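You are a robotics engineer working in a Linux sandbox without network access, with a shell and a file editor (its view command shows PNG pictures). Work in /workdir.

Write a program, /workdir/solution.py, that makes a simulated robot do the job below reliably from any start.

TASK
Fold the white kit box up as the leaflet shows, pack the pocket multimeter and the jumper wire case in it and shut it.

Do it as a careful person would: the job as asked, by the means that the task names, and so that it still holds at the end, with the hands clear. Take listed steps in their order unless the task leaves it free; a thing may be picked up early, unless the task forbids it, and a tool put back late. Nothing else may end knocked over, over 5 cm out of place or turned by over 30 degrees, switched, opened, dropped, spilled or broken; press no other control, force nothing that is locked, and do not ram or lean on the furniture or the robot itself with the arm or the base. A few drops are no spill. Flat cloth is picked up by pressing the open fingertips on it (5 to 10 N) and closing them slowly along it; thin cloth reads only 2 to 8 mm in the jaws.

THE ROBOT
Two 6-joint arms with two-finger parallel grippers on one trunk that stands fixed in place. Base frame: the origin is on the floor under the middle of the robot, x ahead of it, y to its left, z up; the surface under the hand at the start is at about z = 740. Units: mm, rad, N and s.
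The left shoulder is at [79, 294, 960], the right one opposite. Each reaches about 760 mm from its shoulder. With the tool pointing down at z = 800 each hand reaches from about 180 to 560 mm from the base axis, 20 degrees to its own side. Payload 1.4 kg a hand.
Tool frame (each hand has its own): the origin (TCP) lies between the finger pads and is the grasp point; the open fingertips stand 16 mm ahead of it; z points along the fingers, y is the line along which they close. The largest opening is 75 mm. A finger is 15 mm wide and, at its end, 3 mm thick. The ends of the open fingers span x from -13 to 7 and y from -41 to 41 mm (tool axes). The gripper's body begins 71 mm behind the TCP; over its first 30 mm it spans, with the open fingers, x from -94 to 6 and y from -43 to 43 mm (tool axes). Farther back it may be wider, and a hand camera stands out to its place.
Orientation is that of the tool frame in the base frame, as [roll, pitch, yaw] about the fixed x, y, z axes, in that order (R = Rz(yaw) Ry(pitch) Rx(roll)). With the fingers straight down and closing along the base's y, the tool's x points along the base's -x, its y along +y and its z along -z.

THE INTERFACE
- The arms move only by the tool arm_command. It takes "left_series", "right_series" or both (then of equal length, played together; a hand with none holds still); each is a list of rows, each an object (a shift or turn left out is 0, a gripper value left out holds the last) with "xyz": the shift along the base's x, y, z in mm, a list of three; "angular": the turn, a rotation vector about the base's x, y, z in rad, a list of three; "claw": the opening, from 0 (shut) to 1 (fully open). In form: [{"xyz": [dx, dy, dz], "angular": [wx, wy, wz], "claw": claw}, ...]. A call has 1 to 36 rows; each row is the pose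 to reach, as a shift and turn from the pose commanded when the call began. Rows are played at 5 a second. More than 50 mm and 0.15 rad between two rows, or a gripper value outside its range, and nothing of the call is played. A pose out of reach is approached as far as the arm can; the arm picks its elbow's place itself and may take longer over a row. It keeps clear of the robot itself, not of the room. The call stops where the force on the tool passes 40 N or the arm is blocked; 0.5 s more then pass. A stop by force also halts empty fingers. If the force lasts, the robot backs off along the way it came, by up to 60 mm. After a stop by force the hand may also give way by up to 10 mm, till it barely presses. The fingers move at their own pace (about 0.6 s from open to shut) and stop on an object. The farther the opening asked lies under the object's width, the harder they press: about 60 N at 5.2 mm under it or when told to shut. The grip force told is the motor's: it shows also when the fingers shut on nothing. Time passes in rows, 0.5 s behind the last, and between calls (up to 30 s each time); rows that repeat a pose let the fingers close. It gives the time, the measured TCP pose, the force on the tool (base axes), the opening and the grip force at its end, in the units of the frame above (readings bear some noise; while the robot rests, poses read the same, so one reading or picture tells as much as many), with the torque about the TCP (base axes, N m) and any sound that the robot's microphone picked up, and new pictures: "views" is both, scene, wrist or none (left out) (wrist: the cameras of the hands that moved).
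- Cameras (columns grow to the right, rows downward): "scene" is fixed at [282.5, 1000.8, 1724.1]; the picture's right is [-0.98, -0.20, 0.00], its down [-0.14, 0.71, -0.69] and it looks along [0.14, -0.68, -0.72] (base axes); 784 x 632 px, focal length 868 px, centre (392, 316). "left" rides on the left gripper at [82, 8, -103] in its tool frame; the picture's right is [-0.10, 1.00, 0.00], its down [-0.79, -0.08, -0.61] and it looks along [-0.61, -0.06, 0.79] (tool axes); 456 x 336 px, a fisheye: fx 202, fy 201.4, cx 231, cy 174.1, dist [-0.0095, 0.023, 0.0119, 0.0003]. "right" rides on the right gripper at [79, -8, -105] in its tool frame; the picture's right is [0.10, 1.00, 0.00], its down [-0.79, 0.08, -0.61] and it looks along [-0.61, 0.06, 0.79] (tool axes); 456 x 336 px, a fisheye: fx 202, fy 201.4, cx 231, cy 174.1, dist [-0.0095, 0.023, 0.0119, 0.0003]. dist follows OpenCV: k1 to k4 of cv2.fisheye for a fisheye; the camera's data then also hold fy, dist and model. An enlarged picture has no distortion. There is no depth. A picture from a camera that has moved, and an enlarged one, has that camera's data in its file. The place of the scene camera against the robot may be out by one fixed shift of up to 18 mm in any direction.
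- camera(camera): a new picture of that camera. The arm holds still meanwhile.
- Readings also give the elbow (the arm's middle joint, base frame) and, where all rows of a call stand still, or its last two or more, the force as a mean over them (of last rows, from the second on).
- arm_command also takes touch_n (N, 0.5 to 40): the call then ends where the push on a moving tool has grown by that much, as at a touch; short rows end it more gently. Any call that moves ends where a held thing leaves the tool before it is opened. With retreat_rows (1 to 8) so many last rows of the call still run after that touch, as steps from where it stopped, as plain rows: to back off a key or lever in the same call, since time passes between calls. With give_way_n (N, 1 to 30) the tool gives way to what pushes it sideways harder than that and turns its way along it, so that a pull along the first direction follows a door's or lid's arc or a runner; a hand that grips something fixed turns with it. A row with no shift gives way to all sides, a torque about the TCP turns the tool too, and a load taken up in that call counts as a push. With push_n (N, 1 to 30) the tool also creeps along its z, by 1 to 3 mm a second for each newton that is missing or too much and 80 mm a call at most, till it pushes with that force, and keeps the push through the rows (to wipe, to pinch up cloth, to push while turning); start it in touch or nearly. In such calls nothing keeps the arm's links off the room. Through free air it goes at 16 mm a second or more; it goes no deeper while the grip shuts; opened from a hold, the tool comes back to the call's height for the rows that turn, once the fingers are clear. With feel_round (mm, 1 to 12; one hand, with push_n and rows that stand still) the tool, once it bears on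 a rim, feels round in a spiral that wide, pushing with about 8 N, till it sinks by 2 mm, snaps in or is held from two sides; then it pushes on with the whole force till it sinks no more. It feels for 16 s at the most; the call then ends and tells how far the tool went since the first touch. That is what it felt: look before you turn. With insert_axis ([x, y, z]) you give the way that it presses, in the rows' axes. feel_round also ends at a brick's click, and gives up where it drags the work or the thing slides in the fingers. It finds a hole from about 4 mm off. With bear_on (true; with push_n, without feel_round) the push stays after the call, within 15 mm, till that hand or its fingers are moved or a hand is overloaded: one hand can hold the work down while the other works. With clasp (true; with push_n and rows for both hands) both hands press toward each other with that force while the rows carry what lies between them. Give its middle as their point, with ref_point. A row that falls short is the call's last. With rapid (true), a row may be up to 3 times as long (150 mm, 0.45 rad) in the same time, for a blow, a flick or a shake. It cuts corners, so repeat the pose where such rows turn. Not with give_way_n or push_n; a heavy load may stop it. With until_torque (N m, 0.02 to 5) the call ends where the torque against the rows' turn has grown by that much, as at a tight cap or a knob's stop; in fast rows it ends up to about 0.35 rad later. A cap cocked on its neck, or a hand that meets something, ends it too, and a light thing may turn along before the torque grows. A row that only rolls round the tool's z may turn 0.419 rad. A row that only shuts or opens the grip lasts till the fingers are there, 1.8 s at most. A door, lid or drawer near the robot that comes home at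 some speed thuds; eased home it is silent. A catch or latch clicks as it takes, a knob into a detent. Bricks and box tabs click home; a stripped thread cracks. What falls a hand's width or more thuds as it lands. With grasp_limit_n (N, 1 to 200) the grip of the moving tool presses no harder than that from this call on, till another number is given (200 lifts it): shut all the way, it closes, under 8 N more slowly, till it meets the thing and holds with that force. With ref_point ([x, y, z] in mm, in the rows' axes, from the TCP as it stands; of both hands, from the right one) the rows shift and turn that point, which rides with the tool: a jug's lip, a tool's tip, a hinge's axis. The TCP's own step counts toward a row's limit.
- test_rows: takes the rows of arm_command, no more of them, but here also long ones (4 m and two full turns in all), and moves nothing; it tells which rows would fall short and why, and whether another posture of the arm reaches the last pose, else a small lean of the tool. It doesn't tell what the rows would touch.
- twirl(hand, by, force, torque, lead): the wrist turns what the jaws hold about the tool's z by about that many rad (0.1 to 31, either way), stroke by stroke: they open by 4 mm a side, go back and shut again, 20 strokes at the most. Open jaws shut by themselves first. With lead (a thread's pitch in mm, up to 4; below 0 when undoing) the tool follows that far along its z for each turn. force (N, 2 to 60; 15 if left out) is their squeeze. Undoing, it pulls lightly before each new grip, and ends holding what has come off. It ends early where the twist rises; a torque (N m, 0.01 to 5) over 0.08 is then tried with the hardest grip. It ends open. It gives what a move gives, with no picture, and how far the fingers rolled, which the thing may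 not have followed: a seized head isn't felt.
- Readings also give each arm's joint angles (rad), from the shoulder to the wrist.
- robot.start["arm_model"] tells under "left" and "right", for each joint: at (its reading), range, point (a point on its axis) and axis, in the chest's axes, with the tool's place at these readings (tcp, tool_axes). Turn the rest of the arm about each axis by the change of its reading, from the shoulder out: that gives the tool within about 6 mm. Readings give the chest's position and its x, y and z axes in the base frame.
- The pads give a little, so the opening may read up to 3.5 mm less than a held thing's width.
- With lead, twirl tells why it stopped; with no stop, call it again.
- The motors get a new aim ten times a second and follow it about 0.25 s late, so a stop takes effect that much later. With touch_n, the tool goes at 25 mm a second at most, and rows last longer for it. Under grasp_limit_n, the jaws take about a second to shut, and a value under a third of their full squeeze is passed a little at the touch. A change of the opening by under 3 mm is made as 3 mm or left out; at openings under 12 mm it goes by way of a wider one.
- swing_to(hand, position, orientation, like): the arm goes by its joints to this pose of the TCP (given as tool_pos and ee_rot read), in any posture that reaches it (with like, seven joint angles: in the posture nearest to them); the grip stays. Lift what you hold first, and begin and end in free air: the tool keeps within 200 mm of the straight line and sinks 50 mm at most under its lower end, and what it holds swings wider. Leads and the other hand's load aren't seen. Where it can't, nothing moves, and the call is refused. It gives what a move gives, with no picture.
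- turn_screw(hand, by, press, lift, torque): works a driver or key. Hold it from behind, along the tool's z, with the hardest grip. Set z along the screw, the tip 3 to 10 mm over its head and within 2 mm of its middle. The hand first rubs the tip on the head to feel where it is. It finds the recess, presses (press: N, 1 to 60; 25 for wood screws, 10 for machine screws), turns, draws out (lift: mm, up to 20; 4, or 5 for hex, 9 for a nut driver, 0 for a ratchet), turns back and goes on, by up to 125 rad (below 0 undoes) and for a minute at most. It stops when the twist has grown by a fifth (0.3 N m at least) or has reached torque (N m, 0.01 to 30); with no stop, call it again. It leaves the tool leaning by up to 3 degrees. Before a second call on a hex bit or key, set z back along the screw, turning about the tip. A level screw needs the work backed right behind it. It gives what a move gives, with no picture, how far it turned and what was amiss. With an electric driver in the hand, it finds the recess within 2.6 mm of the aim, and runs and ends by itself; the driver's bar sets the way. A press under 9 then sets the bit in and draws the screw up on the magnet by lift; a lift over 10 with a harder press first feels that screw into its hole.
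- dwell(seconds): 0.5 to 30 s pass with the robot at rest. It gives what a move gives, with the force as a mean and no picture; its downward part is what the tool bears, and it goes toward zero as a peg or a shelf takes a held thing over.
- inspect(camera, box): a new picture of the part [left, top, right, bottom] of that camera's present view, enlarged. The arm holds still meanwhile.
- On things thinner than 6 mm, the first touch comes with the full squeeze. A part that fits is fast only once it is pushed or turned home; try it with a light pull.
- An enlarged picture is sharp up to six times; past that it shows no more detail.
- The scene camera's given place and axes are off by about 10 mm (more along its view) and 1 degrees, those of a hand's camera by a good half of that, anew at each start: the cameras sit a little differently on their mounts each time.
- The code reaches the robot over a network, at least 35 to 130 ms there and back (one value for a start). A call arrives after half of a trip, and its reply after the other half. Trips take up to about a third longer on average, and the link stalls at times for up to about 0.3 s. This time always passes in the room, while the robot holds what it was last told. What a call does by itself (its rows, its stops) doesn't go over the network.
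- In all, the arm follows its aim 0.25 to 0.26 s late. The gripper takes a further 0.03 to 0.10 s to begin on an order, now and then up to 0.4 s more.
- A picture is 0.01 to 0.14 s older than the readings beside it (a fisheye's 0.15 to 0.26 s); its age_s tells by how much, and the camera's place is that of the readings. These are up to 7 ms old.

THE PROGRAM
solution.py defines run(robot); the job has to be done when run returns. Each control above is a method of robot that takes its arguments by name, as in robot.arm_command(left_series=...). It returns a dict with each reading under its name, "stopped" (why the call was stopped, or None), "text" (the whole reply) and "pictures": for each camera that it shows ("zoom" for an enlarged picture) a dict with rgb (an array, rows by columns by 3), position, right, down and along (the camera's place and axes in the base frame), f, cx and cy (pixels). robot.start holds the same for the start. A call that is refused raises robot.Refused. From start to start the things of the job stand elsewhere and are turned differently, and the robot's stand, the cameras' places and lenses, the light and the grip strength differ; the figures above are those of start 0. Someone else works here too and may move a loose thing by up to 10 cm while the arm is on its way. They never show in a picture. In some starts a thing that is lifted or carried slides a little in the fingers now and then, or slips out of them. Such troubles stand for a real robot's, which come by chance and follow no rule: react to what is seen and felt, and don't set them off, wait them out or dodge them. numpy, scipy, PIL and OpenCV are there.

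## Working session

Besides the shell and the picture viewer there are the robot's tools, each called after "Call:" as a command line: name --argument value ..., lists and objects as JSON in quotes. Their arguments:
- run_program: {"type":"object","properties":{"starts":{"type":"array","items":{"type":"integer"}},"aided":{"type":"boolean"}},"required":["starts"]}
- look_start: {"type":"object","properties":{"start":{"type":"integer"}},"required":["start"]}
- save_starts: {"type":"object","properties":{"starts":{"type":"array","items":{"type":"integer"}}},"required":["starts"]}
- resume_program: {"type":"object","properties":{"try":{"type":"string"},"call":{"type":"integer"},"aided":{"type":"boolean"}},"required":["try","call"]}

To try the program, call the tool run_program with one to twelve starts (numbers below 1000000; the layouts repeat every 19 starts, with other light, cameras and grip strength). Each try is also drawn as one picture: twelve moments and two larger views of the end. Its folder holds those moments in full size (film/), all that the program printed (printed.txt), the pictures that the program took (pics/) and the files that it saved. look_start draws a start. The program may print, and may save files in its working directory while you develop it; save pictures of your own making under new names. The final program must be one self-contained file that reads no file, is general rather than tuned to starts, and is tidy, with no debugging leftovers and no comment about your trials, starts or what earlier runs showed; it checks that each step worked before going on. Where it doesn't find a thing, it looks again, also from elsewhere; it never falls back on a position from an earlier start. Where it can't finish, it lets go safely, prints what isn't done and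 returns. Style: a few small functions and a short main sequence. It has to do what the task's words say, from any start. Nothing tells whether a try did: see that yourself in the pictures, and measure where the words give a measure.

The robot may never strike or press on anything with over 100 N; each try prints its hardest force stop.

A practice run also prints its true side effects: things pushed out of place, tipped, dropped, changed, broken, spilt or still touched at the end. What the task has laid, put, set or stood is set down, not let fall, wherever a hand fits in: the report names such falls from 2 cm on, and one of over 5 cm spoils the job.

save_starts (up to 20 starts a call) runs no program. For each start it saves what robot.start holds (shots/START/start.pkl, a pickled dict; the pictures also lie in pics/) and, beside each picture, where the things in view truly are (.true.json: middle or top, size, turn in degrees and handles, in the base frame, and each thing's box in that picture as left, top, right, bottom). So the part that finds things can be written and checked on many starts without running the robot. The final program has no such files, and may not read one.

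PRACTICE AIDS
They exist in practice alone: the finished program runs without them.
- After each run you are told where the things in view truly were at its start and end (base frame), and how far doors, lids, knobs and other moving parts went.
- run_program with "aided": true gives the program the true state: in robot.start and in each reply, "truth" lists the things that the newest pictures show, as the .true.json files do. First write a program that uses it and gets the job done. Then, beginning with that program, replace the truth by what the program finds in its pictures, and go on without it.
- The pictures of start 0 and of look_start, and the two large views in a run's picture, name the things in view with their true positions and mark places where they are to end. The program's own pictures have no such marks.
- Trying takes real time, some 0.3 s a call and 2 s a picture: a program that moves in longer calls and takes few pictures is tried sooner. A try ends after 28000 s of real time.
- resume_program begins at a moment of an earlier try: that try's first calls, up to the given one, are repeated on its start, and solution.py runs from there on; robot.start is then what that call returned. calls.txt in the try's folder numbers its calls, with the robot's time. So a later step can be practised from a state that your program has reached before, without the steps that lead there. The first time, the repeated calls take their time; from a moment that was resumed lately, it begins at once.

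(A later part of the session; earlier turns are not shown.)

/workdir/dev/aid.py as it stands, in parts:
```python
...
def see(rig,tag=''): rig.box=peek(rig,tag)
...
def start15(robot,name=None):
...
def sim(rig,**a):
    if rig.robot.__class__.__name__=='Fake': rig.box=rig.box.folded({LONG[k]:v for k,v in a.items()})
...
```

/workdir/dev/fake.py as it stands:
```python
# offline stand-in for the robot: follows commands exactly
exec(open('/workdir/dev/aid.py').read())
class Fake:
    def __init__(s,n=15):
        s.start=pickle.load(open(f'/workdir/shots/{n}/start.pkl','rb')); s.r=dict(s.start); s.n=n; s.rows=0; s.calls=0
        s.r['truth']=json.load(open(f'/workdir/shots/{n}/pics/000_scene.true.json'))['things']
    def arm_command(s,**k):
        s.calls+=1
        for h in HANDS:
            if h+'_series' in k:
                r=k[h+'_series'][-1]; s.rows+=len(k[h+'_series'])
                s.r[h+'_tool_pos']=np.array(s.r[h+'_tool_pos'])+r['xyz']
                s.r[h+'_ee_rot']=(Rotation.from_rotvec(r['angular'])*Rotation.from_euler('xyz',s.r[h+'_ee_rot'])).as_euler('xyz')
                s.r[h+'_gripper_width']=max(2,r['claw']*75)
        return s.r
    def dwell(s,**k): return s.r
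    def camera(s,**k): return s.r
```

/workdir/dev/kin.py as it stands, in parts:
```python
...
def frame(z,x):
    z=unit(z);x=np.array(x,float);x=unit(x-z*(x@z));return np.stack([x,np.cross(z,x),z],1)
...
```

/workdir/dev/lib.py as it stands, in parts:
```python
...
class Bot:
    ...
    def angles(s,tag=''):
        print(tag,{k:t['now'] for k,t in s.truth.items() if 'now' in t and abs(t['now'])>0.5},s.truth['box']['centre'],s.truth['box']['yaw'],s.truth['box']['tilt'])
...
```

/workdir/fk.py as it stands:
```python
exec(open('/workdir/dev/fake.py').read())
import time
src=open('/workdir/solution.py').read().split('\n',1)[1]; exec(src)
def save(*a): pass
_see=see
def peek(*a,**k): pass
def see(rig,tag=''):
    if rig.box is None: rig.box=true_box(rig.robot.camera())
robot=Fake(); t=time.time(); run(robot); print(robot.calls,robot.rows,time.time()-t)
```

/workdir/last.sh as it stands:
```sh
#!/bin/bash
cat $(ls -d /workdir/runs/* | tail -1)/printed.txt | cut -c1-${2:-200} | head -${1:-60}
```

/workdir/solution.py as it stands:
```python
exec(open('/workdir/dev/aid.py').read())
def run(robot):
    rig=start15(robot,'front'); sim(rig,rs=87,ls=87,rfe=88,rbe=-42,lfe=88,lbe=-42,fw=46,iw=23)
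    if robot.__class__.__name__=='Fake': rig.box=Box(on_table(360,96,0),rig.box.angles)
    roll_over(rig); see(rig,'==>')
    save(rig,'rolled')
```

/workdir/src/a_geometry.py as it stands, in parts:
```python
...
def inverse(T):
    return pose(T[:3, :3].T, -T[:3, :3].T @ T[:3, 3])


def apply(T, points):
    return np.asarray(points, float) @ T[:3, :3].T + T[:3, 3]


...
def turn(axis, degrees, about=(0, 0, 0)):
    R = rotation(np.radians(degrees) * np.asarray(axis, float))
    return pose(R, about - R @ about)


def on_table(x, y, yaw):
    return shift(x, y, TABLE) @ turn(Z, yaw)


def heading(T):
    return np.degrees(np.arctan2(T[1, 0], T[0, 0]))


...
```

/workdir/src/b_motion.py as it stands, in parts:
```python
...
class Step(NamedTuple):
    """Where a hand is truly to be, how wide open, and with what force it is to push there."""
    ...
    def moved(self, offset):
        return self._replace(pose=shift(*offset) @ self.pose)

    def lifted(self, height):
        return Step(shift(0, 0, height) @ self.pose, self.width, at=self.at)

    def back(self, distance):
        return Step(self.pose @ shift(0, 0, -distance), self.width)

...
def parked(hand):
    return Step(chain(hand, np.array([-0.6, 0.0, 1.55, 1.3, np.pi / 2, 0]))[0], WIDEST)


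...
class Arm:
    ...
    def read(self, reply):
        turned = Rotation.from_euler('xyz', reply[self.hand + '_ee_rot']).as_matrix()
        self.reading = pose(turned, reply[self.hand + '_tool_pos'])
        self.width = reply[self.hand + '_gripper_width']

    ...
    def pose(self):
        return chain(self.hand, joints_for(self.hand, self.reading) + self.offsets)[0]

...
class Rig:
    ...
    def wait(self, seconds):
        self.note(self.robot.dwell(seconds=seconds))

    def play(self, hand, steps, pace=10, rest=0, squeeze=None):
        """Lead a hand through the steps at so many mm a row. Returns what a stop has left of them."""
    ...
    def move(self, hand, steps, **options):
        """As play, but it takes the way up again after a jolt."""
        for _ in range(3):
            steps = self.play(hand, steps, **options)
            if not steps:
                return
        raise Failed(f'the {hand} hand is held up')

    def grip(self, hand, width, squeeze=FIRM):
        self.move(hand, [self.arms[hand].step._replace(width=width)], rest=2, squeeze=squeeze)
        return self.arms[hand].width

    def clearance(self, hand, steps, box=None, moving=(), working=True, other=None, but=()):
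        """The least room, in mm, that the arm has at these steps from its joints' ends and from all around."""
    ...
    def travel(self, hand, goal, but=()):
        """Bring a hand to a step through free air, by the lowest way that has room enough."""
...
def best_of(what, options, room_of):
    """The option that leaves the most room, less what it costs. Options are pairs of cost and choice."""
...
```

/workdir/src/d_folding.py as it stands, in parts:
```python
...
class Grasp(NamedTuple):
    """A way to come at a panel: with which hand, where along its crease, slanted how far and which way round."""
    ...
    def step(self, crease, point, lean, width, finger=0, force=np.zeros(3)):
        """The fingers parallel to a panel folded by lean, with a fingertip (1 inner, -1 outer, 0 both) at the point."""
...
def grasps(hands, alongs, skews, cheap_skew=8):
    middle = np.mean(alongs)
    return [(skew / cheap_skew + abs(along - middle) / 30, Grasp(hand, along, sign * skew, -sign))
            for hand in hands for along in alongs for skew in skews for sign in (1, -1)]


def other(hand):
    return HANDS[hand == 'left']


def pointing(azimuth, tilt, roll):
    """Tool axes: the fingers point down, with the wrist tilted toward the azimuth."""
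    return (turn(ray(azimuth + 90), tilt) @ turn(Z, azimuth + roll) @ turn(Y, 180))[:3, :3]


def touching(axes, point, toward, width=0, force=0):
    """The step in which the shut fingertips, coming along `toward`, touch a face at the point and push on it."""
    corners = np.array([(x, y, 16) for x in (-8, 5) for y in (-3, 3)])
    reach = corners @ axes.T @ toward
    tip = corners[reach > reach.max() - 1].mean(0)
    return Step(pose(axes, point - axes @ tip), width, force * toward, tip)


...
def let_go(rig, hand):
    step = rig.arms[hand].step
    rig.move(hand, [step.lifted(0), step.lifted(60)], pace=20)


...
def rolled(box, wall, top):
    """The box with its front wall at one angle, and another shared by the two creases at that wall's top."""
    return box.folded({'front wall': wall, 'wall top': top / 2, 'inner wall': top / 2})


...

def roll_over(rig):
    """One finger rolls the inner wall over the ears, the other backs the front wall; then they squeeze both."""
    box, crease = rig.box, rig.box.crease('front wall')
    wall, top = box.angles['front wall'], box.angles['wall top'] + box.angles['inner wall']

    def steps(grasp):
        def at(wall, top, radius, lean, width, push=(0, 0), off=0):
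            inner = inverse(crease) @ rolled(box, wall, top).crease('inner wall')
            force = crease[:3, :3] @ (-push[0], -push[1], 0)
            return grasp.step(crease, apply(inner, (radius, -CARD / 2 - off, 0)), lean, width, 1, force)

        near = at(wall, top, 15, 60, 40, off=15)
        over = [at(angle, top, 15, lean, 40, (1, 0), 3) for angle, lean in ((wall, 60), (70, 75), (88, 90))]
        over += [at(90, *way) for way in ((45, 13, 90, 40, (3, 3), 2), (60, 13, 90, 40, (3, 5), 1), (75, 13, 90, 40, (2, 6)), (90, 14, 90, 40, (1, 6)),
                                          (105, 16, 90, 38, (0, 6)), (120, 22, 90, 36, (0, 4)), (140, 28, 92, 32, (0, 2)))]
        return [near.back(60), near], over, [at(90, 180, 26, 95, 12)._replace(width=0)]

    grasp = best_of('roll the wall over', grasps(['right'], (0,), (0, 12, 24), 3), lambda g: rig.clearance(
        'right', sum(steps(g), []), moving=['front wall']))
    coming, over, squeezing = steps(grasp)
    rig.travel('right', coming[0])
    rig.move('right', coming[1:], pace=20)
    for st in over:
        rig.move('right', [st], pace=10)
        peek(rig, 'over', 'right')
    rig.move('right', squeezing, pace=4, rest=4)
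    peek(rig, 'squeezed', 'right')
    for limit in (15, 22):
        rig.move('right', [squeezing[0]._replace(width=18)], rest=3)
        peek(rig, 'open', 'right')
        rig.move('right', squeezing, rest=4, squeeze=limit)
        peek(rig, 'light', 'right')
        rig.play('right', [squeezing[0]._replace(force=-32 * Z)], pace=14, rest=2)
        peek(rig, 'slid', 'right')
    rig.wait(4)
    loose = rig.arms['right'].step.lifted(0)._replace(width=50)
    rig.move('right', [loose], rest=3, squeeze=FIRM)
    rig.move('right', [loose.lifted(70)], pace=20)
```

Call:
resume_program --try "046_start15" --call 291 --aided true

```text
start 15: the program ran to its end; ended at 667 s after 42 calls; force stops 0; side effects: kit box is still touched; picture: runs/048_start15/film.png
truly, at the start (base frame, mm): white kit box middle [408.0, 105.0, 741.0], turned 5.0 degrees; pocket multimeter middle [339.0, -268.0, 751.0], turned -165.0 degrees; white kit box inside top [408.0, 107.0, 743.0], turned 5.0 degrees; jumper wire case middle [467.0, -211.0, 749.0], turned 131.0 degrees; white kit box inner wall middle [421.0, -53.0, 741.0], turned to 0.0 degrees (shut 90.0, open 0.0); white kit box wall top middle [419.0, -26.0, 741.0], turned to -0.0 degrees (shut 90.0, open 0.0); white kit box left front ear middle [297.0, -12.0, 741.0], turned to -0.0 degrees (shut 90.0, open 0.0); white kit box lid flap middle [383.0, 405.0, 741.0], turned to 0.0 degrees (shut 90.0, open 0.0); white kit box front wall middle [417.0, 0.0, 741.0], turned to -0.0 degrees (shut 90.0, open 0.0); white kit box left lid wing middle [281.0, 304.0, 741.0], turned to 0.0 degrees (shut 90.0, open 0.0); white kit box lid middle [391.0, 310.0, 741.0], turned to 0.0 degrees (shut 90.0, open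 0.0); white kit box right front ear middle [537.0, 8.0, 741.0], turned to -0.0 degrees (shut 90.0, open 0.0); white kit box left back ear middle [280.0, 200.0, 741.0], turned to 0.0 degrees (shut 90.0, open 0.0); white kit box left side middle [288.0, 95.0, 741.0], turned to 0.0 degrees (shut 90.0, open 0.0); white kit box right lid wing middle [501.0, 322.0, 741.0], turned to 0.0 degrees (shut 90.0, open 0.0); white kit box back wall middle [399.0, 210.0, 741.0], turned to -0.0 degrees (shut 90.0, open 0.0)
truly, at the end (base frame, mm): white kit box middle [361.0, 94.0, 741.0], turned 0.0 degrees; pocket multimeter middle [339.0, -268.0, 751.0], turned -165.0 degrees; white kit box inside top [361.0, 96.0, 743.0], turned 0.0 degrees; jumper wire case middle [467.0, -211.0, 749.0], turned 131.0 degrees; white kit box back wall middle [361.0, 200.0, 741.0], turned to 0.2 degrees (shut 90.0, open 0.0); white kit box inner wall middle [360.0, -17.0, 798.0], turned to 69.7 degrees (shut 90.0, open 0.0); white kit box left side middle [263.0, 95.0, 765.0], turned to 87.3 degrees (shut 90.0, open 0.0); white kit box right side middle [458.0, 94.0, 765.0], turned to 87.2 degrees (shut 90.0, open 0.0); white kit box left back ear middle [246.0, 193.0, 764.0], turned to -40.3 degrees (shut 90.0, open 0.0); white kit box right back ear middle [477.0, 191.0, 764.0], turned to -42.8 degrees (shut 90.0, open 0.0); white kit box wall top middle [360.0, -25.0, 775.0], turned to 5.1 degrees (shut 90.0, open 0.0); white kit box front wall middle [360.0, -5.0, 757.0], turned to 41.0 degrees (shut 90.0, open 0.0); white kit box right front ear middle [429.0, 15.0, 766.0], turned to 88.2 degrees (shut 90.0, open 0.0); white kit box left front ear middle [292.0, 15.0, 766.0], turned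 to 87.9 degrees (shut 90.0, open 0.0); white kit box lid middle [361.0, 300.0, 742.0], turned to -0.2 degrees (shut 90.0, open 0.0); white kit box left lid wing middle [251.0, 303.0, 742.0], turned to 0.2 degrees (shut 90.0, open 0.0)
truly, parts that move: white kit box inner wall turns from 90 (shut) to 0 (open) degrees: 0 at the start, 0 to 129.4 on the way, 69.7 at the end; white kit box wall top turns from 90 (shut) to 0 (open) degrees: -0 at the start, -0 to 18.3 on the way, 5.1 at the end; white kit box left front ear turns from 90 (shut) to 0 (open) degrees: -0 at the start, -0 to 91.1 on the way, 87.9 at the end; white kit box lid flap turns from 90 (shut) to 0 (open) degrees: 0 at the start, 0 to 0 on the way, 0 at the end; white kit box front wall turns from 90 (shut) to 0 (open) degrees: -0 at the start, -0 to 90.6 on the way, 41 at the end; white kit box left lid wing turns from 90 (shut) to 0 (open) degrees: 0 at the start, 0 to 0.2 on the way, 0.2 at the end; white kit box lid turns from 90 (shut) to 0 (open) degrees: 0 at the start, -0.2 to 0 on the way, -0.2 at the end; white kit box right front ear turns from 90 (shut) to 0 (open) degrees: -0 at the start, -0 to 91.4 on the way, 88.2 at the end
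ls=87 rfe=90 lfe=90 rbe=-43 lbe=-40 fw=90 wt=6 iw=37| r [ -7.9 -69.6 69.7][ -7.7 -109.8 68.9] e[-1.4 7.2 1.3][ 1.2 -0.2 0.2] w40.2 F[2 0 2]
[632.3] over 361,94,-0.3 rs=85 ls=87 rfe=90 lfe=90 rbe=-43 lbe=-40 fw=90 wt=8 iw=44| r [ -7.9 -65.9 65.8][ -7.7 -106.1 65.1] e[-1.3 7.5 -1.4][1.1 0.1 0.3] w40.2 F[-1 -2 4]
[633.4] over 361,94,-0.3 rs=85 ls=87 rfe=90 lfe=90 rbe=-43 lbe=-40 fw=90 wt=10 iw=49| r [ -8.2 -65.2 64.1][ -8. -105.4 63.6] e[-1.6 5.2 -1.2][0.7 0. 0.2] w40.2 F[1 0 5]
[634.5] over 361,94,-0.3 rs=85 ls=87 rfe=90 lfe=90 rbe=-43 lbe=-40 fw=90 wt=10 iw=50| r [ -8.3 -65.2 63.6][ -8.3 -105.4 63.4] e[-1.7 2.5 -0.7][0.3 0.1 0. ] w40.2 F[-1 -1 6]
[635.9] over 361,94,-0.3 rs=85 ls=87 rfe=90 lfe=90 rbe=-43 lbe=-40 fw=90 wt=10 iw=50| r [ -8.2 -66.3 62.7][ -8.2 -103.4 62.8] e[-1.6 -1.5 -0.7][-0.1 0.4 -0. ] w37.1 F[ 0 -1 5]
[636.9] over 361,94,-0.3 rs=85 ls=87 rfe=90 lfe=90 rbe=-43 lbe=-40 fw=90 wt=10 iw=50| r [ -8.5 -65.1 63.3][ -8.6 -102.2 64. ] e[-1.9 -7.9 -0.5][-1.2 0.7 -0.1] w37.1 F[-1 -3 4]
[638.0] over 361,94,-0.3 rs=85 ls=87 rfe=90 lfe=90 rbe=-43 lbe=-40 fw=91 wt=10 iw=49| r [ -9.2 -65.4 63.3][ -9. -97.1 65.9] e[ -2.3 -15.1 2.2][-2.6 0.9 0.2] w31.8 F[-3 -6 3]
[640.5] squeezed 361,94,-0.3 rs=85 ls=87 rfe=90 lfe=90 rbe=-43 lbe=-40 fw=91 wt=9 iw=44| r [ -9.1 -67.8 62.8][ -9.1 -67.8 62.8] e[ -2.3 -12.5 12.2][-2.2 1.1 0.3] w0.0 F[ 0 -3 4]
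[642.1] open 361,94,-0.3 rs=85 ls=87 rfe=91 lfe=91 rbe=-43 lbe=-40 fw=91 wt=13 iw=50| r [ -9.4 -66.1 61.4][ -9.3 -83.5 64.2] e[ -2.7 -18.9 12.2][-4.2 0.7 0.3] w17.6 F[-1 -4 4]
[644.4] light 361,94,-0.3 rs=85 ls=87 rfe=90 lfe=90 rbe=-43 lbe=-40 fw=90 wt=9 iw=46| r [ -9.2 -68.1 62.3][ -9.2 -68.1 62.3] e[ -2.5 -12.7 11.7][-2.3 0.8 0.4] w0.0 F[-1 -2 4]
[647.3] slid 361,94,-0.3 rs=87 ls=87 rfe=90 lfe=90 rbe=-43 lbe=-40 fw=90 wt=18 iw=129| r [ -7.6 -52.6 -3.7][ -7.6 -52.6 -3.7] e[ -1.2 2.5 -54.2][-1. -0.1 -0.2] w0.0 F[ 1 4 18]
[651.0] open 361,94,-0.2 rs=87 ls=87 rfe=88 lfe=88 rbe=-43 lbe=-40 fw=52 wt=6 iw=73| r [ -9. -46.1 47.6][ -9. -62.7 49. ] e[-2.3 0.2 -2.2][ 0. 0.5 -0.1] w16.6 F[1 0 0]
[653.2] light 361,94,-0.2 rs=87 ls=87 rfe=88 lfe=88 rbe=-43 lbe=-40 fw=52 wt=6 iw=73| r [ -6.8 -54.7 50.6][ -6.8 -54.7 50.6] e[-0.3 -0. 0.2][-0.1 -0. -0.1] w0.0 F[0 0 1]
[656.1] slid 361,94,-0.2 rs=87 ls=87 rfe=88 lfe=88 rbe=-43 lbe=-40 fw=52 wt=6 iw=73| r [-14.4 -70.5 -3.6][-14.4 -70.5 -3.6] e[ -7.5 -14.5 -54.4][-4.9 1.5 -0.1] w0.0 F[ 1 2 18]
[665.7] ==> 361,94,-0.1 rs=87 ls=87 rfe=88 lfe=88 rbe=-43 lbe=-40 fw=41 wt=5 iw=70
CHECKPOINT rolled
```

```bash
cd /workdir && python - <<'E'
import re
s=open('src/d_folding.py').read()
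i=s.index('def roll_over')
s=s[:i]+'''def roll_over(rig):
    """One finger rolls the inner wall over the ears, the other backs the front wall; then they squeeze both."""
    box, crease = rig.box, rig.box.crease('front wall')
    wall, top = box.angles['front wall'], box.angles['wall top'] + box.angles['inner wall']

    def steps(grasp):
        def at(inward, height, width, lean=90, push=(0, 0)):
            return grasp.step(crease, np.array([-inward, height, 0]), lean, width, 1, crease[:3, :3] @ (-push[0], -push[1], 0))

        def behind(wall, off, lean):
            inner = inverse(crease) @ rolled(box, wall, top).crease('inner wall')
            outward, height, _ = apply(inner, (28, -off, 0))
            return at(-outward, height, 56, lean)

        near = behind(wall, 20, 75)
        over = [behind(wall, 5, 75), behind(70, 3, 85), behind(90, 0, 90)]
        over += [at(28, 63, 56, push=(1, 4)), at(32, 48, 56, push=(0, 6)), at(32, 34, 50, push=(0, 5)),
                 at(30, 22, 40, 92, (0, 2)), at(20, 19, 28, 94)]
        return [near.back(60), near], over, [at(8, 19, 11, 95)._replace(width=0)]

    grasp = best_of('roll the wall over', grasps(['right'], (0,), (0, 12, 24), 3), lambda g: rig.clearance(
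        'right', sum(steps(g), []), moving=['front wall']))
    coming, over, squeezing = steps(grasp)
    rig.travel('right', coming[0])
    rig.move('right', coming[1:], pace=20)
    for st in over:
        rig.move('right', [st], pace=10)
        peek(rig, 'over', 'right')
    rig.move('right', squeezing, pace=4, rest=4)
    peek(rig, 'squeezed', 'right')
    save(rig, 'squeezed')
    for limit in (15, 22):
        rig.move('right', [squeezing[0]._replace(width=18)], rest=3)
        peek(rig, 'open', 'right')
        rig.move('right', squeezing, rest=4, squeeze=limit)
        peek(rig, 'light', 'right')
        rig.play('right', [squeezing[0]._replace(force=-32 * Z)], pace=14, rest=2)
        peek(rig, 'slid', 'right')
        rig.move('right', [squeezing[0]], pace=14)
    rig.wait(4)
    loose = rig.arms['right'].step.lifted(0)._replace(width=50)
    rig.move('right', [loose], rest=3, squeeze=FIRM)
    rig.move('right', [loose.lifted(70)], pace=20)
'''
open('src/d_folding.py','w').write(s)
E
python fk.py | tail -5 | cut -c1-200
```

```text
plan roll the wall over right 0 0 1 23.4 right front ear
21 98 0.0855560302734375
```

Call:
resume_program --try "046_start15" --call 291 --aided true

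```text
start 15: the program ran to its end; ended at 666 s after 42 calls; force stops 0; side effects: kit box is still touched; picture: runs/049_start15/film.png
truly, at the start (base frame, mm): white kit box middle [408.0, 105.0, 741.0], turned 5.0 degrees; pocket multimeter middle [339.0, -268.0, 751.0], turned -165.0 degrees; white kit box inside top [408.0, 107.0, 743.0], turned 5.0 degrees; jumper wire case middle [467.0, -211.0, 749.0], turned 131.0 degrees; white kit box inner wall middle [421.0, -53.0, 741.0], turned to 0.0 degrees (shut 90.0, open 0.0); white kit box wall top middle [419.0, -26.0, 741.0], turned to -0.0 degrees (shut 90.0, open 0.0); white kit box left front ear middle [297.0, -12.0, 741.0], turned to -0.0 degrees (shut 90.0, open 0.0); white kit box lid flap middle [383.0, 405.0, 741.0], turned to 0.0 degrees (shut 90.0, open 0.0); white kit box front wall middle [417.0, 0.0, 741.0], turned to -0.0 degrees (shut 90.0, open 0.0); white kit box left lid wing middle [281.0, 304.0, 741.0], turned to 0.0 degrees (shut 90.0, open 0.0); white kit box lid middle [391.0, 310.0, 741.0], turned to 0.0 degrees (shut 90.0, open 0.0); white kit box right front ear middle [537.0, 8.0, 741.0], turned to -0.0 degrees (shut 90.0, open 0.0); white kit box left back ear middle [280.0, 200.0, 741.0], turned to 0.0 degrees (shut 90.0, open 0.0); white kit box left side middle [288.0, 95.0, 741.0], turned to 0.0 degrees (shut 90.0, open 0.0); white kit box right lid wing middle [501.0, 322.0, 741.0], turned to 0.0 degrees (shut 90.0, open 0.0); white kit box back wall middle [399.0, 210.0, 741.0], turned to -0.0 degrees (shut 90.0, open 0.0)
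truly, at the end (base frame, mm): white kit box middle [362.0, 88.0, 742.0], turned 0.0 degrees; pocket multimeter middle [339.0, -268.0, 751.0], turned -165.0 degrees; white kit box inside top [362.0, 89.0, 743.0], turned 0.0 degrees; jumper wire case middle [467.0, -211.0, 749.0], turned 131.0 degrees; white kit box back wall middle [361.0, 193.0, 742.0], turned to -0.0 degrees (shut 90.0, open 0.0); white kit box inner wall middle [362.0, -2.0, 794.0], turned to 73.0 degrees (shut 90.0, open 0.0); white kit box wall top middle [363.0, -23.0, 782.0], turned to 33.3 degrees (shut 90.0, open 0.0); white kit box front wall middle [362.0, -8.0, 760.0], turned to 52.3 degrees (shut 90.0, open 0.0); white kit box left front ear middle [294.0, 8.0, 766.0], turned to 87.9 degrees (shut 90.0, open 0.0); white kit box right front ear middle [430.0, 9.0, 766.0], turned to 88.1 degrees (shut 90.0, open 0.0); white kit box left back ear middle [247.0, 186.0, 764.0], turned to -40.1 degrees (shut 90.0, open 0.0); white kit box right back ear middle [477.0, 186.0, 764.0], turned to -42.7 degrees (shut 90.0, open 0.0); white kit box left side middle [265.0, 87.0, 765.0], turned to 88.2 degrees (shut 90.0, open 0.0); white kit box right side middle [459.0, 88.0, 765.0], turned to 88.2 degrees (shut 90.0, open 0.0); white kit box lid middle [361.0, 293.0, 741.0], turned to 0.0 degrees (shut 90.0, open 0.0); white kit box left lid wing middle [251.0, 295.0, 742.0], turned to 0.2 degrees (shut 90.0, open 0.0)
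truly, parts that move: white kit box inner wall turns from 90 (shut) to 0 (open) degrees: 0 at the start, 0 to 126.5 on the way, 73 at the end; white kit box wall top turns from 90 (shut) to 0 (open) degrees: -0 at the start, -0 to 60 on the way, 33.3 at the end; white kit box left front ear turns from 90 (shut) to 0 (open) degrees: -0 at the start, -0 to 90.2 on the way, 87.9 at the end; white kit box lid flap turns from 90 (shut) to 0 (open) degrees: 0 at the start, 0 to 0 on the way, 0 at the end; white kit box front wall turns from 90 (shut) to 0 (open) degrees: -0 at the start, -0 to 90.7 on the way, 52.3 at the end; white kit box left lid wing turns from 90 (shut) to 0 (open) degrees: 0 at the start, 0 to 0.2 on the way, 0.2 at the end; white kit box lid turns from 90 (shut) to 0 (open) degrees: 0 at the start, -0.2 to 0 on the way, 0 at the end; white kit box right front ear turns from 90 (shut) to 0 (open) degrees: -0 at the start, -0 to 90.6 on the way, 88.1 at the end
ls=87 rfe=88 lfe=88 rbe=-43 lbe=-40 fw=77 wt=5 iw=34| r [ -7.8 -81.4 82.1][ -7.6 -137.6 83.5] e[-1.2 -6.8 0.4][-1.4 0. 0.2] w56.2 F[-2 -4 -1]
[630.1] over 361,94,-0.3 rs=85 ls=87 rfe=90 lfe=90 rbe=-43 lbe=-40 fw=90 wt=12 iw=56| r [ -7.6 -53.6 64.8][ -7.6 -109.8 65.1] e[-1.1 0. 0.5][-0.3 -0.1 0. ] w56.2 F[ 0 -2 4]
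[631.3] over 361,94,-0.3 rs=85 ls=87 rfe=91 lfe=90 rbe=-43 lbe=-40 fw=90 wt=15 iw=85| r [ -7.7 -51.6 48.4][ -7.7 -107.8 49.1] e[-1.1 -1.9 -0.8][-0.7 0.2 0. ] w56.2 F[1 0 5]
[632.4] over 361,94,-0.3 rs=85 ls=87 rfe=91 lfe=90 rbe=-43 lbe=-40 fw=90 wt=14 iw=109| r [ -8.5 -52.1 36.2][ -8.5 -102.3 36.6] e[-1.9 -2.4 0.9][-0.5 0.4 -0.1] w50.2 F[-3 -3 4]
[633.4] over 361,94,-0.3 rs=85 ls=87 rfe=89 lfe=89 rbe=-43 lbe=-40 fw=88 wt=12 iw=116| r [ -7.9 -47.7 29.8][ -7.9 -87.2 30.5] e[-1.3 3.8 6. ][1. 0.2 0. ] w39.5 F[-1 -1 4]
STOP stopped in row 2 (right hand): the held thing left the tool; the commanded pose is now the measured one []
[636.0] over 361,95,-0.1 rs=86 ls=87 rfe=90 lfe=90 rbe=-43 lbe=-40 fw=90 wt=11 iw=126| r [ -7.7 -56.4 29.4][ -7.8 -83. 30.6] e[-1. 5.7 8.5][1.6 0.2 0. ] w26.6 F[2 3 3]
[637.9] squeezed 361,95,-0.1 z743.0 t1 rs=87 ls=87 rfe=90 lfe=90 rbe=-43 lbe=-40 fw=91 wt=39 iw=126 bw=1| r [ -7.5 -69.3 32.8][ -7.6 -82.1 33.7] e[-0.6 3.8 12.3][ 1.2 0.4 -0.2] w12.8 F[-1 -3 3]
CHECKPOINT squeezed
[640.9] open 361,95,0.1 rs=87 ls=88 rfe=90 lfe=90 rbe=-43 lbe=-40 fw=90 wt=35 iw=121| r [ -6.9 -67.4 31.4][ -7. -83.9 32.5] e[ 0.7 3.3 11. ][1.3 0.1 0. ] w16.6 F[0 1 4]
[642.7] light 361,95,0.1 rs=88 ls=88 rfe=90 lfe=90 rbe=-43 lbe=-40 fw=90 wt=36 iw=126| r [ -7. -69. 31.1][ -7.1 -83.1 32.1] e[ 0.6 2.8 10.7][1.1 0.2 0. ] w14.1 F[-1 -1 4]
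[645.5] slid 361,91,0.1 rs=88 ls=88 rfe=90 lfe=90 rbe=-43 lbe=-40 fw=91 wt=58 iw=121| r [-10.7 -74.4 -6.4][-10.7 -85.5 -5.2] e[ -2.9 -4.4 -26.9][-0.7 0.7 -0.2] w11.2 F[ 0 0 27]
[649.8] open 362,91,0.4 z747.0 t4 rs=88 ls=88 rfe=90 lfe=90 rbe=-43 lbe=-40 fw=90 wt=49 iw=118 bw=4| r [ -8.1 -65.7 13.6][ -8.4 -83.9 15.3] e[ 0.5 0.5 -6.5][-0.2 -0. -0.1] w18.2 F[1 1 0]
[652.1] light 362,91,0.3 z748.0 t5 rs=88 ls=88 rfe=90 lfe=90 rbe=-43 lbe=-40 fw=91 wt=58 iw=121 bw=4| r [ -8.4 -74.5 16.7][ -8.4 -83.3 17.5] e[-0.1 -3. -3.9][-0.8 0.1 0.1] w8.8 F[ 0 -1 -1]
[654.8] slid 362,89,0.4 rs=88 ls=88 rfe=90 lfe=90 rbe=-43 lbe=-40 fw=91 wt=60 iw=119| r [-11.1 -73.4 -4.6][-11.2 -84.2 -3.4] e[ -2.7 -4.6 -25. ][-1.1 0.3 0. ] w10.9 F[ 0 -2 27]
[665.0] ==> 362,88,0.3 rs=88 ls=88 rfe=88 lfe=88 rbe=-43 lbe=-40 fw=52 wt=33 iw=73
CHECKPOINT rolled
```

```bash
cd /workdir && ./last.sh 8 | cut -c1-8,45-
```

```text
[622.0]  lfe=88 rbe=-43 lbe=-40 fw=46 iw=23
plan rolht front ear
[625.2] lfe=88 rbe=-43 lbe=-40 fw=46 iw=23| r [ -5.4 -137.9 64.5][ -5.2 -192.1 49.7] e[ 1.1 -1.4 2. ][ 0.3 -0.3 0.1] w56.2 F[-2 0 0]
[627.1] lfe=88 rbe=-43 lbe=-40 fw=61 wt=3 iw=30| r [ -6.9 -108.9 78.9][ -6.9 -165. 74.9] e[-0.3 -3.3 -0.3][-0.9 0.3 0.1] w56.2 F[-3 -3 0]
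[628.6] lfe=88 rbe=-43 lbe=-40 fw=77 wt=5 iw=34| r [ -7.8 -81.4 82.1][ -7.6 -137.6 83.5] e[-1.2 -6.8 0.4][-1.4 0. 0.2] w56.2 F[-2 -4 -1]
[630.1] lfe=90 rbe=-43 lbe=-40 fw=90 wt=12 iw=56| r [ -7.6 -53.6 64.8][ -7.6 -109.8 65.1] e[-1.1 0. 0.5][-0.3 -0.1 0. ] w56.2 F[ 0 -2 4]
[631.3] lfe=90 rbe=-43 lbe=-40 fw=90 wt=15 iw=85| r [ -7.7 -51.6 48.4][ -7.7 -107.8 49.1] e[-1.1 -1.9 -0.8][-0.7 0.2 0. ] w56.2 F[1 0 5]
[632.4] lfe=90 rbe=-43 lbe=-40 fw=90 wt=14 iw=109| r [ -8.5 -52.1 36.2][ -8.5 -102.3 36.6] e[-1.9 -2.4 0.9][-0.5 0.4 -0.1] w50.2 F[-3 -3 4]
```

```bash
cd /workdir && cat dev/fake.py fk.py && cat > dev/t.py <<'E'
exec(open('/workdir/dev/aid.py').read())
exec(open('/workdir/dev/fake.py').read())
rig=start15(Fake(),'front')
rig.things={}
for bx in ((361,94,0),(340,30,0),(340,30,-15),(340,30,15),(300,150,0),(420,50,0)):
    rig.box=Box(on_table(*bx),{'left side':90,'right side':90,'left front ear':90,'right front ear':90,'front wall':90,'wall top':60,'inner wall':120})
    crease=rig.box.crease('front wall')
    res=[]
    for hand in HANDS:
      for along in (-65,-45,45,65):
        for skew in (0,12,-12,24,-24):
          for flip in (1,-1):
            g=Grasp(hand,along,skew,flip)
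            sq=g.step(crease,np.array([-8,10,0]),90,11,1)
            r=rig.clearance(hand,[sq,sq._replace(width=50)],moving=['front wall'],other=parked(other(hand)))
            if r<3: continue
            best=(-99,)
            for pal in (-np.sign(along)*80,-np.sign(along)*55):
              for az in range(0,360,45):
                for tilt in (0,15,30):
                  if tilt==0 and az: continue
                  for roll in (90,-90):
                    R=(turn(ray(az+90),tilt)@turn(Z,heading(rig.box.frame)+roll)@turn(Y,180))[:3,:3]
                    st=touching(R,apply(crease,(-5,52,pal)),-Z,force=25)
                    rr=rig.clearance(other(hand),[st,st.lifted(30)],moving=['front wall'],other=sq)
                    if rr-tilt/5>best[0]: best=(rr-tilt/5,round(rr),pal,az,tilt,roll,rig.tightest)
            res.append((round(min(r,best[0])),hand,along,skew,flip,round(r),best[1:]))
    print(bx)
    for r in sorted(res,reverse=True)[:5]: print('  ',r)
E
python dev/t.py 2>&1 | cut -c1-170 | sed 's/np.float64//g;s/np.int64//g'
```

```text
# offline stand-in for the robot: follows commands exactly
exec(open('/workdir/dev/aid.py').read())
class Fake:
    def __init__(s,n=15):
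        s.start=pickle.load(open(f'/workdir/shots/{n}/start.pkl','rb')); s.r=dict(s.start); s.n=n; s.rows=0; s.calls=0
        s.r['truth']=json.load(open(f'/workdir/shots/{n}/pics/000_scene.true.json'))['things']
    def arm_command(s,**k):
        s.calls+=1
        for h in HANDS:
            if h+'_series' in k:
                r=k[h+'_series'][-1]; s.rows+=len(k[h+'_series'])
                s.r[h+'_tool_pos']=np.array(s.r[h+'_tool_pos'])+r['xyz']
                s.r[h+'_ee_rot']=(Rotation.from_rotvec(r['angular'])*Rotation.from_euler('xyz',s.r[h+'_ee_rot'])).as_euler('xyz')
                s.r[h+'_gripper_width']=max(2,r['claw']*75)
        return s.r
    def dwell(s,**k): return s.r
    def camera(s,**k): return s.r
exec(open('/workdir/dev/fake.py').read())
import time
src=open('/workdir/solution.py').read().split('\n',1)[1]; exec(src)
def save(*a): pass
_see=see
def peek(*a,**k): pass
def see(rig,tag=''):
    if rig.box is None: rig.box=true_box(rig.robot.camera())
robot=Fake(); t=time.time(); run(robot); print(robot.calls,robot.rows,time.time()-t)
[0.0] start 408,105,4.7 
(361, 94, 0)
   (1, 'left', -45, 12, 1, 6, (7, (80), 225, 30, 90, 'stand'))
   (-4, 'right', 65, 0, 1, 12, (2, (-80), 45, 30, 90, 'joints'))
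   (-4, 'right', 45, -12, 1, 13, (2, (-80), 45, 30, 90, 'joints'))
   (-4, 'right', -45, 0, 1, 12, (2, (80), 180, 30, -90, 'stand'))
   (-4, 'right', -65, -12, 1, 13, (2, (80), 180, 30, -90, 'stand'))
(340, 30, 0)
   (6, 'left', 45, -12, 1, 6, (13, (-80), 315, 30, -90, 'joints'))
   (6, 'left', 45, -12, -1, 6, (13, (-80), 315, 30, -90, 'joints'))
   (5, 'left', 65, 0, 1, 5, (11, (-80), 315, 30, -90, 'arm'))
   (-3, 'right', -45, 12, 1, 6, (3, (55), 180, 30, -90, 'arm'))
   (-8, 'right', -65, -12, 1, 13, (-5, (80), 180, 15, -90, 'arm'))
(340, 30, -15)
   (5, 'right', 45, -12, -1, 6, (11, (-80), 45, 30, 90, 'joints'))
   (-3, 'right', -45, 12, 1, 6, (0, (80), 180, 15, -90, 'arm'))
   (-5, 'right', 45, 0, -1, 12, (1, (-80), 45, 30, 90, 'arm'))
   (-7, 'right', 65, 12, -1, 7, (-1, (-80), 45, 30, 90, 'arm'))
   (-10, 'right', -65, -12, 1, 13, (-7, (80), 180, 15, -90, 'arm'))
(340, 30, 15)
   (10, 'left', 45, -24, 1, 10, (19, (-55), 315, 30, -90, 'arm'))
   (6, 'right', 45, -24, 1, 6, (34, (-80), 90, 30, -90, 'arm'))
   (6, 'left', 45, -12, -1, 6, (15, (-80), 315, 30, -90, 'arm'))
   (5, 'right', 65, -12, 1, 5, (13, (-80), 90, 30, -90, 'arm'))
   (4, 'left', 65, -12, 1, 12, (10, (-55), 315, 30, -90, 'arm'))
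(300, 150, 0)
   (-12, 'left', -45, 12, 1, 6, (-9, (80), 225, 15, 90, 'stand'))
   (-12, 'left', -65, -12, 1, 13, (-9, (80), 135, 15, 90, 'arm'))
   (-13, 'right', 65, 24, 1, 6, (-10, (-55), 45, 15, 90, 'joints'))
   (-13, 'right', 45, 24, 1, 6, (-10, (-55), 45, 15, 90, 'joints'))
   (-13, 'right', -65, -12, 1, 13, (-10, (80), 225, 15, -90, 'arm'))
(420, 50, 0)
   (1, 'left', 65, -24, 1, 10, (7, (-80), 270, 30, -90, 'joints'))
   (1, 'left', 45, -24, 1, 10, (7, (-80), 270, 30, -90, 'joints'))
   (-1, 'right', 65, -24, 1, 10, (5, (-80), 90, 30, -90, 'arm'))
   (-5, 'right', -65, -12, 1, 13, (1, (80), 135, 30, -90, 'arm'))
   (-5, 'left', 65, -12, 1, 13, (1, (-80), 270, 30, -90, 'arm'))
```

```bash
cd /workdir && python - <<'E'
import re
s=open('src/d_folding.py').read()
i=s.index('def roll_over')
s=s[:i]+'''def roll_over(rig):
    """One finger rolls the inner wall over the ears, the other backs the front wall; then they squeeze both."""
    box, crease = rig.box, rig.box.crease('front wall')
    wall, top = box.angles['front wall'], box.angles['wall top'] + box.angles['inner wall']

    def steps(grasp):
        def at(inward, height, width, lean=90, push=(0, 0)):
            return grasp.step(crease, np.array([-inward, height, 0]), lean, width, 1, crease[:3, :3] @ (-push[0], -push[1], 0))

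        def behind(wall, off, lean):
            inner = inverse(crease) @ rolled(box, wall, top).crease('inner wall')
            outward, height, _ = apply(inner, (28, -off, 0))
            return at(-outward, height, 56, lean)

        near = behind(wall, 20, 75)
        over = [behind(wall, 5, 75), behind(70, 3, 85), behind(90, 0, 90)]
        over += [at(28, 63, 56, push=(1, 4)), at(32, 48, 56, push=(0, 6)), at(33, 34, 52, push=(0, 6)),
                 at(34, 16, 48, 90, (0, 3)), at(32, 10, 42, 90)]
        return [near.back(60), near], over, [at(8, 10, 11, 90)._replace(width=0)]

    def room(grasp):
        way = sum(steps(grasp), [])
        return min(rig.clearance('right', way, moving=['front wall']),
                   max(rig.clearance('left', [s], rolled(box, 90, 180), other=way[-1]) for _, s in props(rig)[::5]))

    grasp = best_of('roll the wall over', grasps(['right'], (-45, 0, 45), (0, 12, 24), 3), room)
    coming, over, squeezing = steps(grasp)
    rig.travel('right', coming[0])
    rig.move('right', coming[1:], pace=20)
    rig.move('right', over, pace=10)
    peek(rig, 'over', 'right')
    rig.move('right', squeezing, pace=10, rest=4)
    peek(rig, 'squeezed', 'right')
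    rig.box = rolled(box, 90, 180)
    save(rig, 'squeezed')


def props(rig, opening=14):
    """Ways for the left hand to stand one fingertip on the base, with the other against the inner wall."""
    options = []
    for swing, tilt, roll, x in itertools.product((0, -20, 20), (45, 55, 35), (90, -90), (0, -45, 45)):
        axes = pointing(heading(rig.box.frame) + 90 + swing, tilt, roll)
        corners = np.array([(a, b * (opening / 2 + 3), 16) for a in (-8, 5) for b in (-1, 1)])
        local = corners @ axes.T @ rig.box.frame[:3, :3]
        lowest = corners[np.argsort(local[:, 2])[:2]].mean(0)
        place = apply(rig.box.frame, (x, -73.3 - local[:, 1].min(), CARD - local[:, 2].min()))
        options.append((abs(swing) / 5 + abs(tilt - 45) / 3, Step(pose(axes, place), opening, -20 * Z, lowest)))
    return options


def prop(rig):
    inward = rig.box.frame[:3, 1]
    step = best_of('prop the inner wall', props(rig), lambda s: rig.clearance('left', [s, s.lifted(8).moved(30 * inward)]))
    held = rig.arms['left'].step
    rig.move('left', [held.lifted(0), held.lifted(25)], pace=20)
    rig.travel('left', step.lifted(25).moved(50 * inward))
    rig.move('left', [step.lifted(6).moved(12 * inward)], pace=15)
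    rig.move('left', [step.lifted(4)._replace(force=-3 * inward)], pace=4)
    peek(rig, 'against', 'left')
    rig.move('left', [step._replace(force=-3 * inward - 3 * Z)], pace=4)
    rig.move('left', [step._replace(force=-3 * inward + step.force)], pace=16)
    peek(rig, 'propped', 'left')


def press_home(rig):
    """Press on the front wall's top till its tabs click into the base."""
    loose = rig.arms['right'].step.lifted(0)._replace(width=40)
    rig.move('right', [loose], rest=2, squeeze=FIRM)
    peek(rig, 'loose', 'right')
    rig.move('right', [loose.lifted(75)], pace=20)
    yaw = heading(rig.box.frame)
    options = [(tilt / 3 + abs(x) / 30 + abs(abs(roll) - 90) / 10,
                Step(pose(axes, apply(rig.box.frame, (x, -76, 53)) - axes @ TIP), 0, -28 * Z))
               for tilt, azimuth in ((0, 0), (15, -45), (15, -135), (25, 180), (25, 0)) for roll in (90, -90, 55, -55, 125, -125) for x in (0, -45, 45)
               for axes in [(turn(ray(yaw + azimuth + 90), tilt) @ turn(Z, yaw + roll) @ turn(Y, 180))[:3, :3]]]
    step = best_of('press the wall home', options, lambda s: rig.clearance('right', [s, s.lifted(30)]))
    rig.travel('right', step.lifted(30))
    rig.move('right', [step.lifted(8)], pace=10)
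    peek(rig, 'above', 'right')
    rig.move('right', [step._replace(force=-3 * Z)], pace=4)
    for force in (8, 13, 18, 23, 28):
        rig.move('right', [step._replace(force=-force * Z)], pace=14)
        peek(rig, f'press {force}', 'right')
    let_go(rig, 'right')
'''
open('src/d_folding.py','w').write(s)
open('solution.py','w').write('''exec(open('/workdir/dev/aid.py').read())
def run(robot):
    rig=start15(robot,'front'); sim(rig,rs=87,ls=87,rfe=88,rbe=-42,lfe=88,lbe=-42,fw=46,iw=23)
    if robot.__class__.__name__=='Fake': rig.box=Box(on_table(360,96,0),rig.box.angles)
    roll_over(rig); prop(rig); save(rig,'propped'); press_home(rig); let_go(rig,'left'); see(rig,'==>')
    save(rig,'rolled')
''')
E
python fk.py | tail -7 | cut -c1-200
```

```text
plan roll the wall over right 0 0 1 10.7 arm
plan prop the inner wall z[0.0, -0.82, -0.57] x[-1.0, -0.0, 0.0] 12.4 arm
plan press the wall home z[0.0, -0.0, -1.0] x[-0.57, 0.82, -0.0] 27.6 arm
22 118 0.48999476432800293
```

Call:
resume_program --try "046_start15" --call 291 --aided true

```text
start 15: the program ran to its end; ended at 667 s after 39 calls; force stops 0; side effects: none; picture: runs/050_start15/film.png
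truly, at the start (base frame, mm): white kit box middle [408.0, 105.0, 741.0], turned 5.0 degrees; pocket multimeter middle [339.0, -268.0, 751.0], turned -165.0 degrees; white kit box inside top [408.0, 107.0, 743.0], turned 5.0 degrees; jumper wire case middle [467.0, -211.0, 749.0], turned 131.0 degrees; white kit box inner wall middle [421.0, -53.0, 741.0], turned to 0.0 degrees (shut 90.0, open 0.0); white kit box wall top middle [419.0, -26.0, 741.0], turned to -0.0 degrees (shut 90.0, open 0.0); white kit box left front ear middle [297.0, -12.0, 741.0], turned to -0.0 degrees (shut 90.0, open 0.0); white kit box lid flap middle [383.0, 405.0, 741.0], turned to 0.0 degrees (shut 90.0, open 0.0); white kit box front wall middle [417.0, 0.0, 741.0], turned to -0.0 degrees (shut 90.0, open 0.0); white kit box left lid wing middle [281.0, 304.0, 741.0], turned to 0.0 degrees (shut 90.0, open 0.0); white kit box lid middle [391.0, 310.0, 741.0], turned to 0.0 degrees (shut 90.0, open 0.0); white kit box right front ear middle [537.0, 8.0, 741.0], turned to -0.0 degrees (shut 90.0, open 0.0); white kit box left back ear middle [280.0, 200.0, 741.0], turned to 0.0 degrees (shut 90.0, open 0.0); white kit box left side middle [288.0, 95.0, 741.0], turned to 0.0 degrees (shut 90.0, open 0.0); white kit box right lid wing middle [501.0, 322.0, 741.0], turned to 0.0 degrees (shut 90.0, open 0.0); white kit box back wall middle [399.0, 210.0, 741.0], turned to -0.0 degrees (shut 90.0, open 0.0)
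truly, at the end (base frame, mm): white kit box middle [358.0, 59.0, 741.0], turned 4.0 degrees; pocket multimeter middle [339.0, -268.0, 751.0], turned -165.0 degrees; white kit box inside top [358.0, 61.0, 743.0], turned 4.0 degrees; jumper wire case middle [467.0, -211.0, 749.0], turned 131.0 degrees; white kit box inner wall middle [365.0, -31.0, 794.0], turned to 78.0 degrees (shut 90.0, open 0.0); white kit box wall top middle [367.0, -52.0, 782.0], turned to 27.3 degrees (shut 90.0, open 0.0); white kit box left front ear middle [297.0, -25.0, 765.0], turned to 87.9 degrees (shut 90.0, open 0.0); white kit box front wall middle [366.0, -37.0, 760.0], turned to 52.0 degrees (shut 90.0, open 0.0); white kit box left side middle [262.0, 52.0, 765.0], turned to 90.5 degrees (shut 90.0, open 0.0); white kit box right front ear middle [431.0, -15.0, 765.0], turned to 88.2 degrees (shut 90.0, open 0.0); white kit box right side middle [454.0, 66.0, 765.0], turned to 90.5 degrees (shut 90.0, open 0.0); white kit box left back ear middle [238.0, 149.0, 765.0], turned to -40.1 degrees (shut 90.0, open 0.0); white kit box back wall middle [350.0, 164.0, 741.0], turned to 0.0 degrees (shut 90.0, open 0.0); white kit box right back ear middle [465.0, 165.0, 765.0], turned to -42.7 degrees (shut 90.0, open 0.0); white kit box lid middle [343.0, 264.0, 741.0], turned to -0.0 degrees (shut 90.0, open 0.0); white kit box left lid wing middle [233.0, 258.0, 742.0], turned to 0.7 degrees (shut 90.0, open 0.0)
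truly, parts that move: white kit box inner wall turns from 90 (shut) to 0 (open) degrees: 0 at the start, 0 to 138.9 on the way, 78 at the end; white kit box wall top turns from 90 (shut) to 0 (open) degrees: -0 at the start, -0.2 to 56.6 on the way, 27.3 at the end; white kit box left front ear turns from 90 (shut) to 0 (open) degrees: -0 at the start, -0 to 90 on the way, 87.9 at the end; white kit box lid flap turns from 90 (shut) to 0 (open) degrees: 0 at the start, 0 to 0 on the way, 0 at the end; white kit box front wall turns from 90 (shut) to 0 (open) degrees: -0 at the start, -0 to 90.7 on the way, 52 at the end; white kit box left lid wing turns from 90 (shut) to 0 (open) degrees: 0 at the start, 0 to 0.7 on the way, 0.7 at the end; white kit box lid turns from 90 (shut) to 0 (open) degrees: 0 at the start, -0.2 to 0.2 on the way, -0 at the end; white kit box right front ear turns from 90 (shut) to 0 (open) degrees: -0 at the start, -0 to 90 on the way, 88.2 at the end
[622.0] start 361,94,-0.3 rs=85 ls=87 rfe=88 lfe=88 rbe=-43 lbe=-40 fw=46 iw=23
plan roll the wall over right 0 0 1 12.4 arm
STOP stopped in row 24 (right hand): the held thing left the tool; the commanded pose is now the measured one []
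[631.8] over 361,94,-0.1 rs=86 ls=87 rfe=89 lfe=89 rbe=-43 lbe=-40 fw=84 iw=119| r [ -5.5 -45.2 20. ][ -5.7 -86.3 19.1] e[0.9 4.4 8. ][ 1.2 -0.1 -0.1] w41.1 F[0 0 3]
[633.5] squeezed 361,94,-0.2 rs=86 ls=87 rfe=89 lfe=89 rbe=-43 lbe=-40 fw=84 iw=119| r [ -4.6 -46. 20.4][ -4.7 -87. 18.9] e[ 1.8 11.9 8.2][ 2.2 -0.5 -0.1] w41.0 F[1 2 3]
CHECKPOINT squeezed
plan prop the inner wall z[-0.0, -0.82, -0.57] x[-1.0, 0.0, 0.0] 12.4 arm
[641.5] against 345,27,2.6 z751.0 t6 rs=90 ls=90 rfe=90 lfe=90 rbe=-43 lbe=-40 fw=91 wt=14 iw=139 bw=6| l [ -4.3 -26.7 58.5][ -3.7 -31.6 71.2] e[ 29.4 -28.3 46.1][-13.7 1.4 5.9] w13.6 F[ 0 10 -1]
[645.4] propped 355,87,1.1 z747.0 t3 rs=90 ls=90 rfe=90 lfe=90 rbe=-43 lbe=-40 fw=91 wt=56 iw=123| l [-44.7 -63.5 9.7][-43.9 -71. 21.3] e[ 0. -7.7 3.6][-2.2 1.7 4.7] w13.8 F[2 0 1]
CHECKPOINT propped
[647.9] loose 354,77,1.8 rs=90 ls=90 rfe=90 lfe=90 rbe=-43 lbe=-40 fw=88 wt=38 iw=115| r [ -5. -45.2 8.5][ -6. -85.5 9. ] e[-2.9 -3.3 -2.8][-0.8 0.5 0.7] w40.3 F[ 0 -1 0]
plan press the wall home z[0.0, -0.0, -1.0] x[-0.57, 0.82, -0.0] 27.9 arm
[653.6] above 354,77,1.8 rs=90 ls=90 rfe=90 lfe=90 rbe=-43 lbe=-40 fw=88 wt=38 iw=115| r [-43.5 -52.3 60.4][-43.5 -52.3 60.4] e[ 0.9 -0.6 -0.6][-0. -0. 0.3] w0.0 F[ 0 -2 1]
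[656.2] press 8 354,77,1.8 rs=90 ls=90 rfe=90 lfe=90 rbe=-43 lbe=-40 fw=88 wt=38 iw=115| r [-46.4 -57.6 42. ][-46.4 -57.6 42. ] e[ -1.9 -5.4 -10.9][-1.7 0.4 -0.1] w0.0 F[-1 0 5]
[657.3] press 13 354,77,1.8 rs=90 ls=90 rfe=90 lfe=90 rbe=-43 lbe=-40 fw=88 wt=40 iw=114| r [-47.5 -57.5 40.8][-47.5 -57.5 40.8] e[ -3.1 -5.3 -12.1][-1.6 0.4 -0. ] w0.0 F[ 0 3 10]
[658.8] press 18 354,77,1.8 rs=90 ls=90 rfe=90 lfe=90 rbe=-43 lbe=-40 fw=88 wt=42 iw=111| r [-48.4 -57.4 38.6][-48.4 -57.4 38.6] e[ -3.8 -5.3 -14.3][-2.2 0.6 0.4] w0.0 F[ 1 3 15]
[659.9] press 23 354,77,1.8 rs=90 ls=90 rfe=90 lfe=90 rbe=-43 lbe=-40 fw=88 wt=46 iw=108| r [-49.3 -57.4 36.2][-49.3 -57.4 36.2] e[ -4.8 -5.2 -16.7][-2.4 0.3 0.3] w0.0 F[ 0 2 18]
[660.9] press 28 354,77,1.8 rs=90 ls=90 rfe=90 lfe=90 rbe=-43 lbe=-40 fw=87 wt=52 iw=102| r [-51.3 -58.6 33.2][-51.3 -58.6 33.2] e[ -6.7 -6.6 -19.7][-2.7 0.7 0.4] w0.0 F[ 1 4 23]
[666.0] ==> 358,59,4.2 rs=90 ls=90 rfe=88 lfe=88 rbe=-43 lbe=-40 fw=52 wt=27 iw=78
CHECKPOINT rolled
```

```bash
cd /workdir && python - <<'E'
s=open('src/d_folding.py').read()
a=s.index("        over += [at(28, 63, 56"); b=s.index("    def room(grasp):\n        way = sum")
s=s[:a]+'''        over += [at(28, 63, 56, push=(1, 4)), at(30, 48, 56, push=(1, 6)), at(29, 36, 48, push=(0, 7))]
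        down = [at(24, 30, 28, push=(0, 8)), at(16, 16, 19, push=(0, 12)), at(9, 2, 12, push=(0, 18))]
        return [near.back(60), near], over, [step._replace(width=0) for step in down]

'''+s[b:]
a=s.index("    rig.move('right', squeezing, pace=10, rest=4)"); b=s.index("    rig.box = rolled(box, 90, 180)")
s=s[:a]+'''    rig.move('right', squeezing[:1], pace=10, rest=3, squeeze=10)
    peek(rig, 'light', 'right')
    rig.move('right', squeezing[1:], pace=10)
    peek(rig, 'down', 'right')
    rig.grip('right', 0)
    peek(rig, 'squeezed', 'right')
'''+s[b:]
s=s.replace("rig.clearance('right', way, moving=['front wall'])","rig.clearance('right', way[:-1], moving=['front wall'])")
open('src/d_folding.py','w').write(s)
E
python fk.py | tail -7 | cut -c1-200
```

```text
plan roll the wall over right 0 0 1 10.6 arm
plan prop the inner wall z[0.28, -0.77, -0.57] x[-0.94, -0.34, -0.0] 14.6 stand
plan press the wall home z[0.0, 0.0, -1.0] x[-0.57, -0.82, -0.0] 24.3 joints
24 135 0.46390318870544434
```

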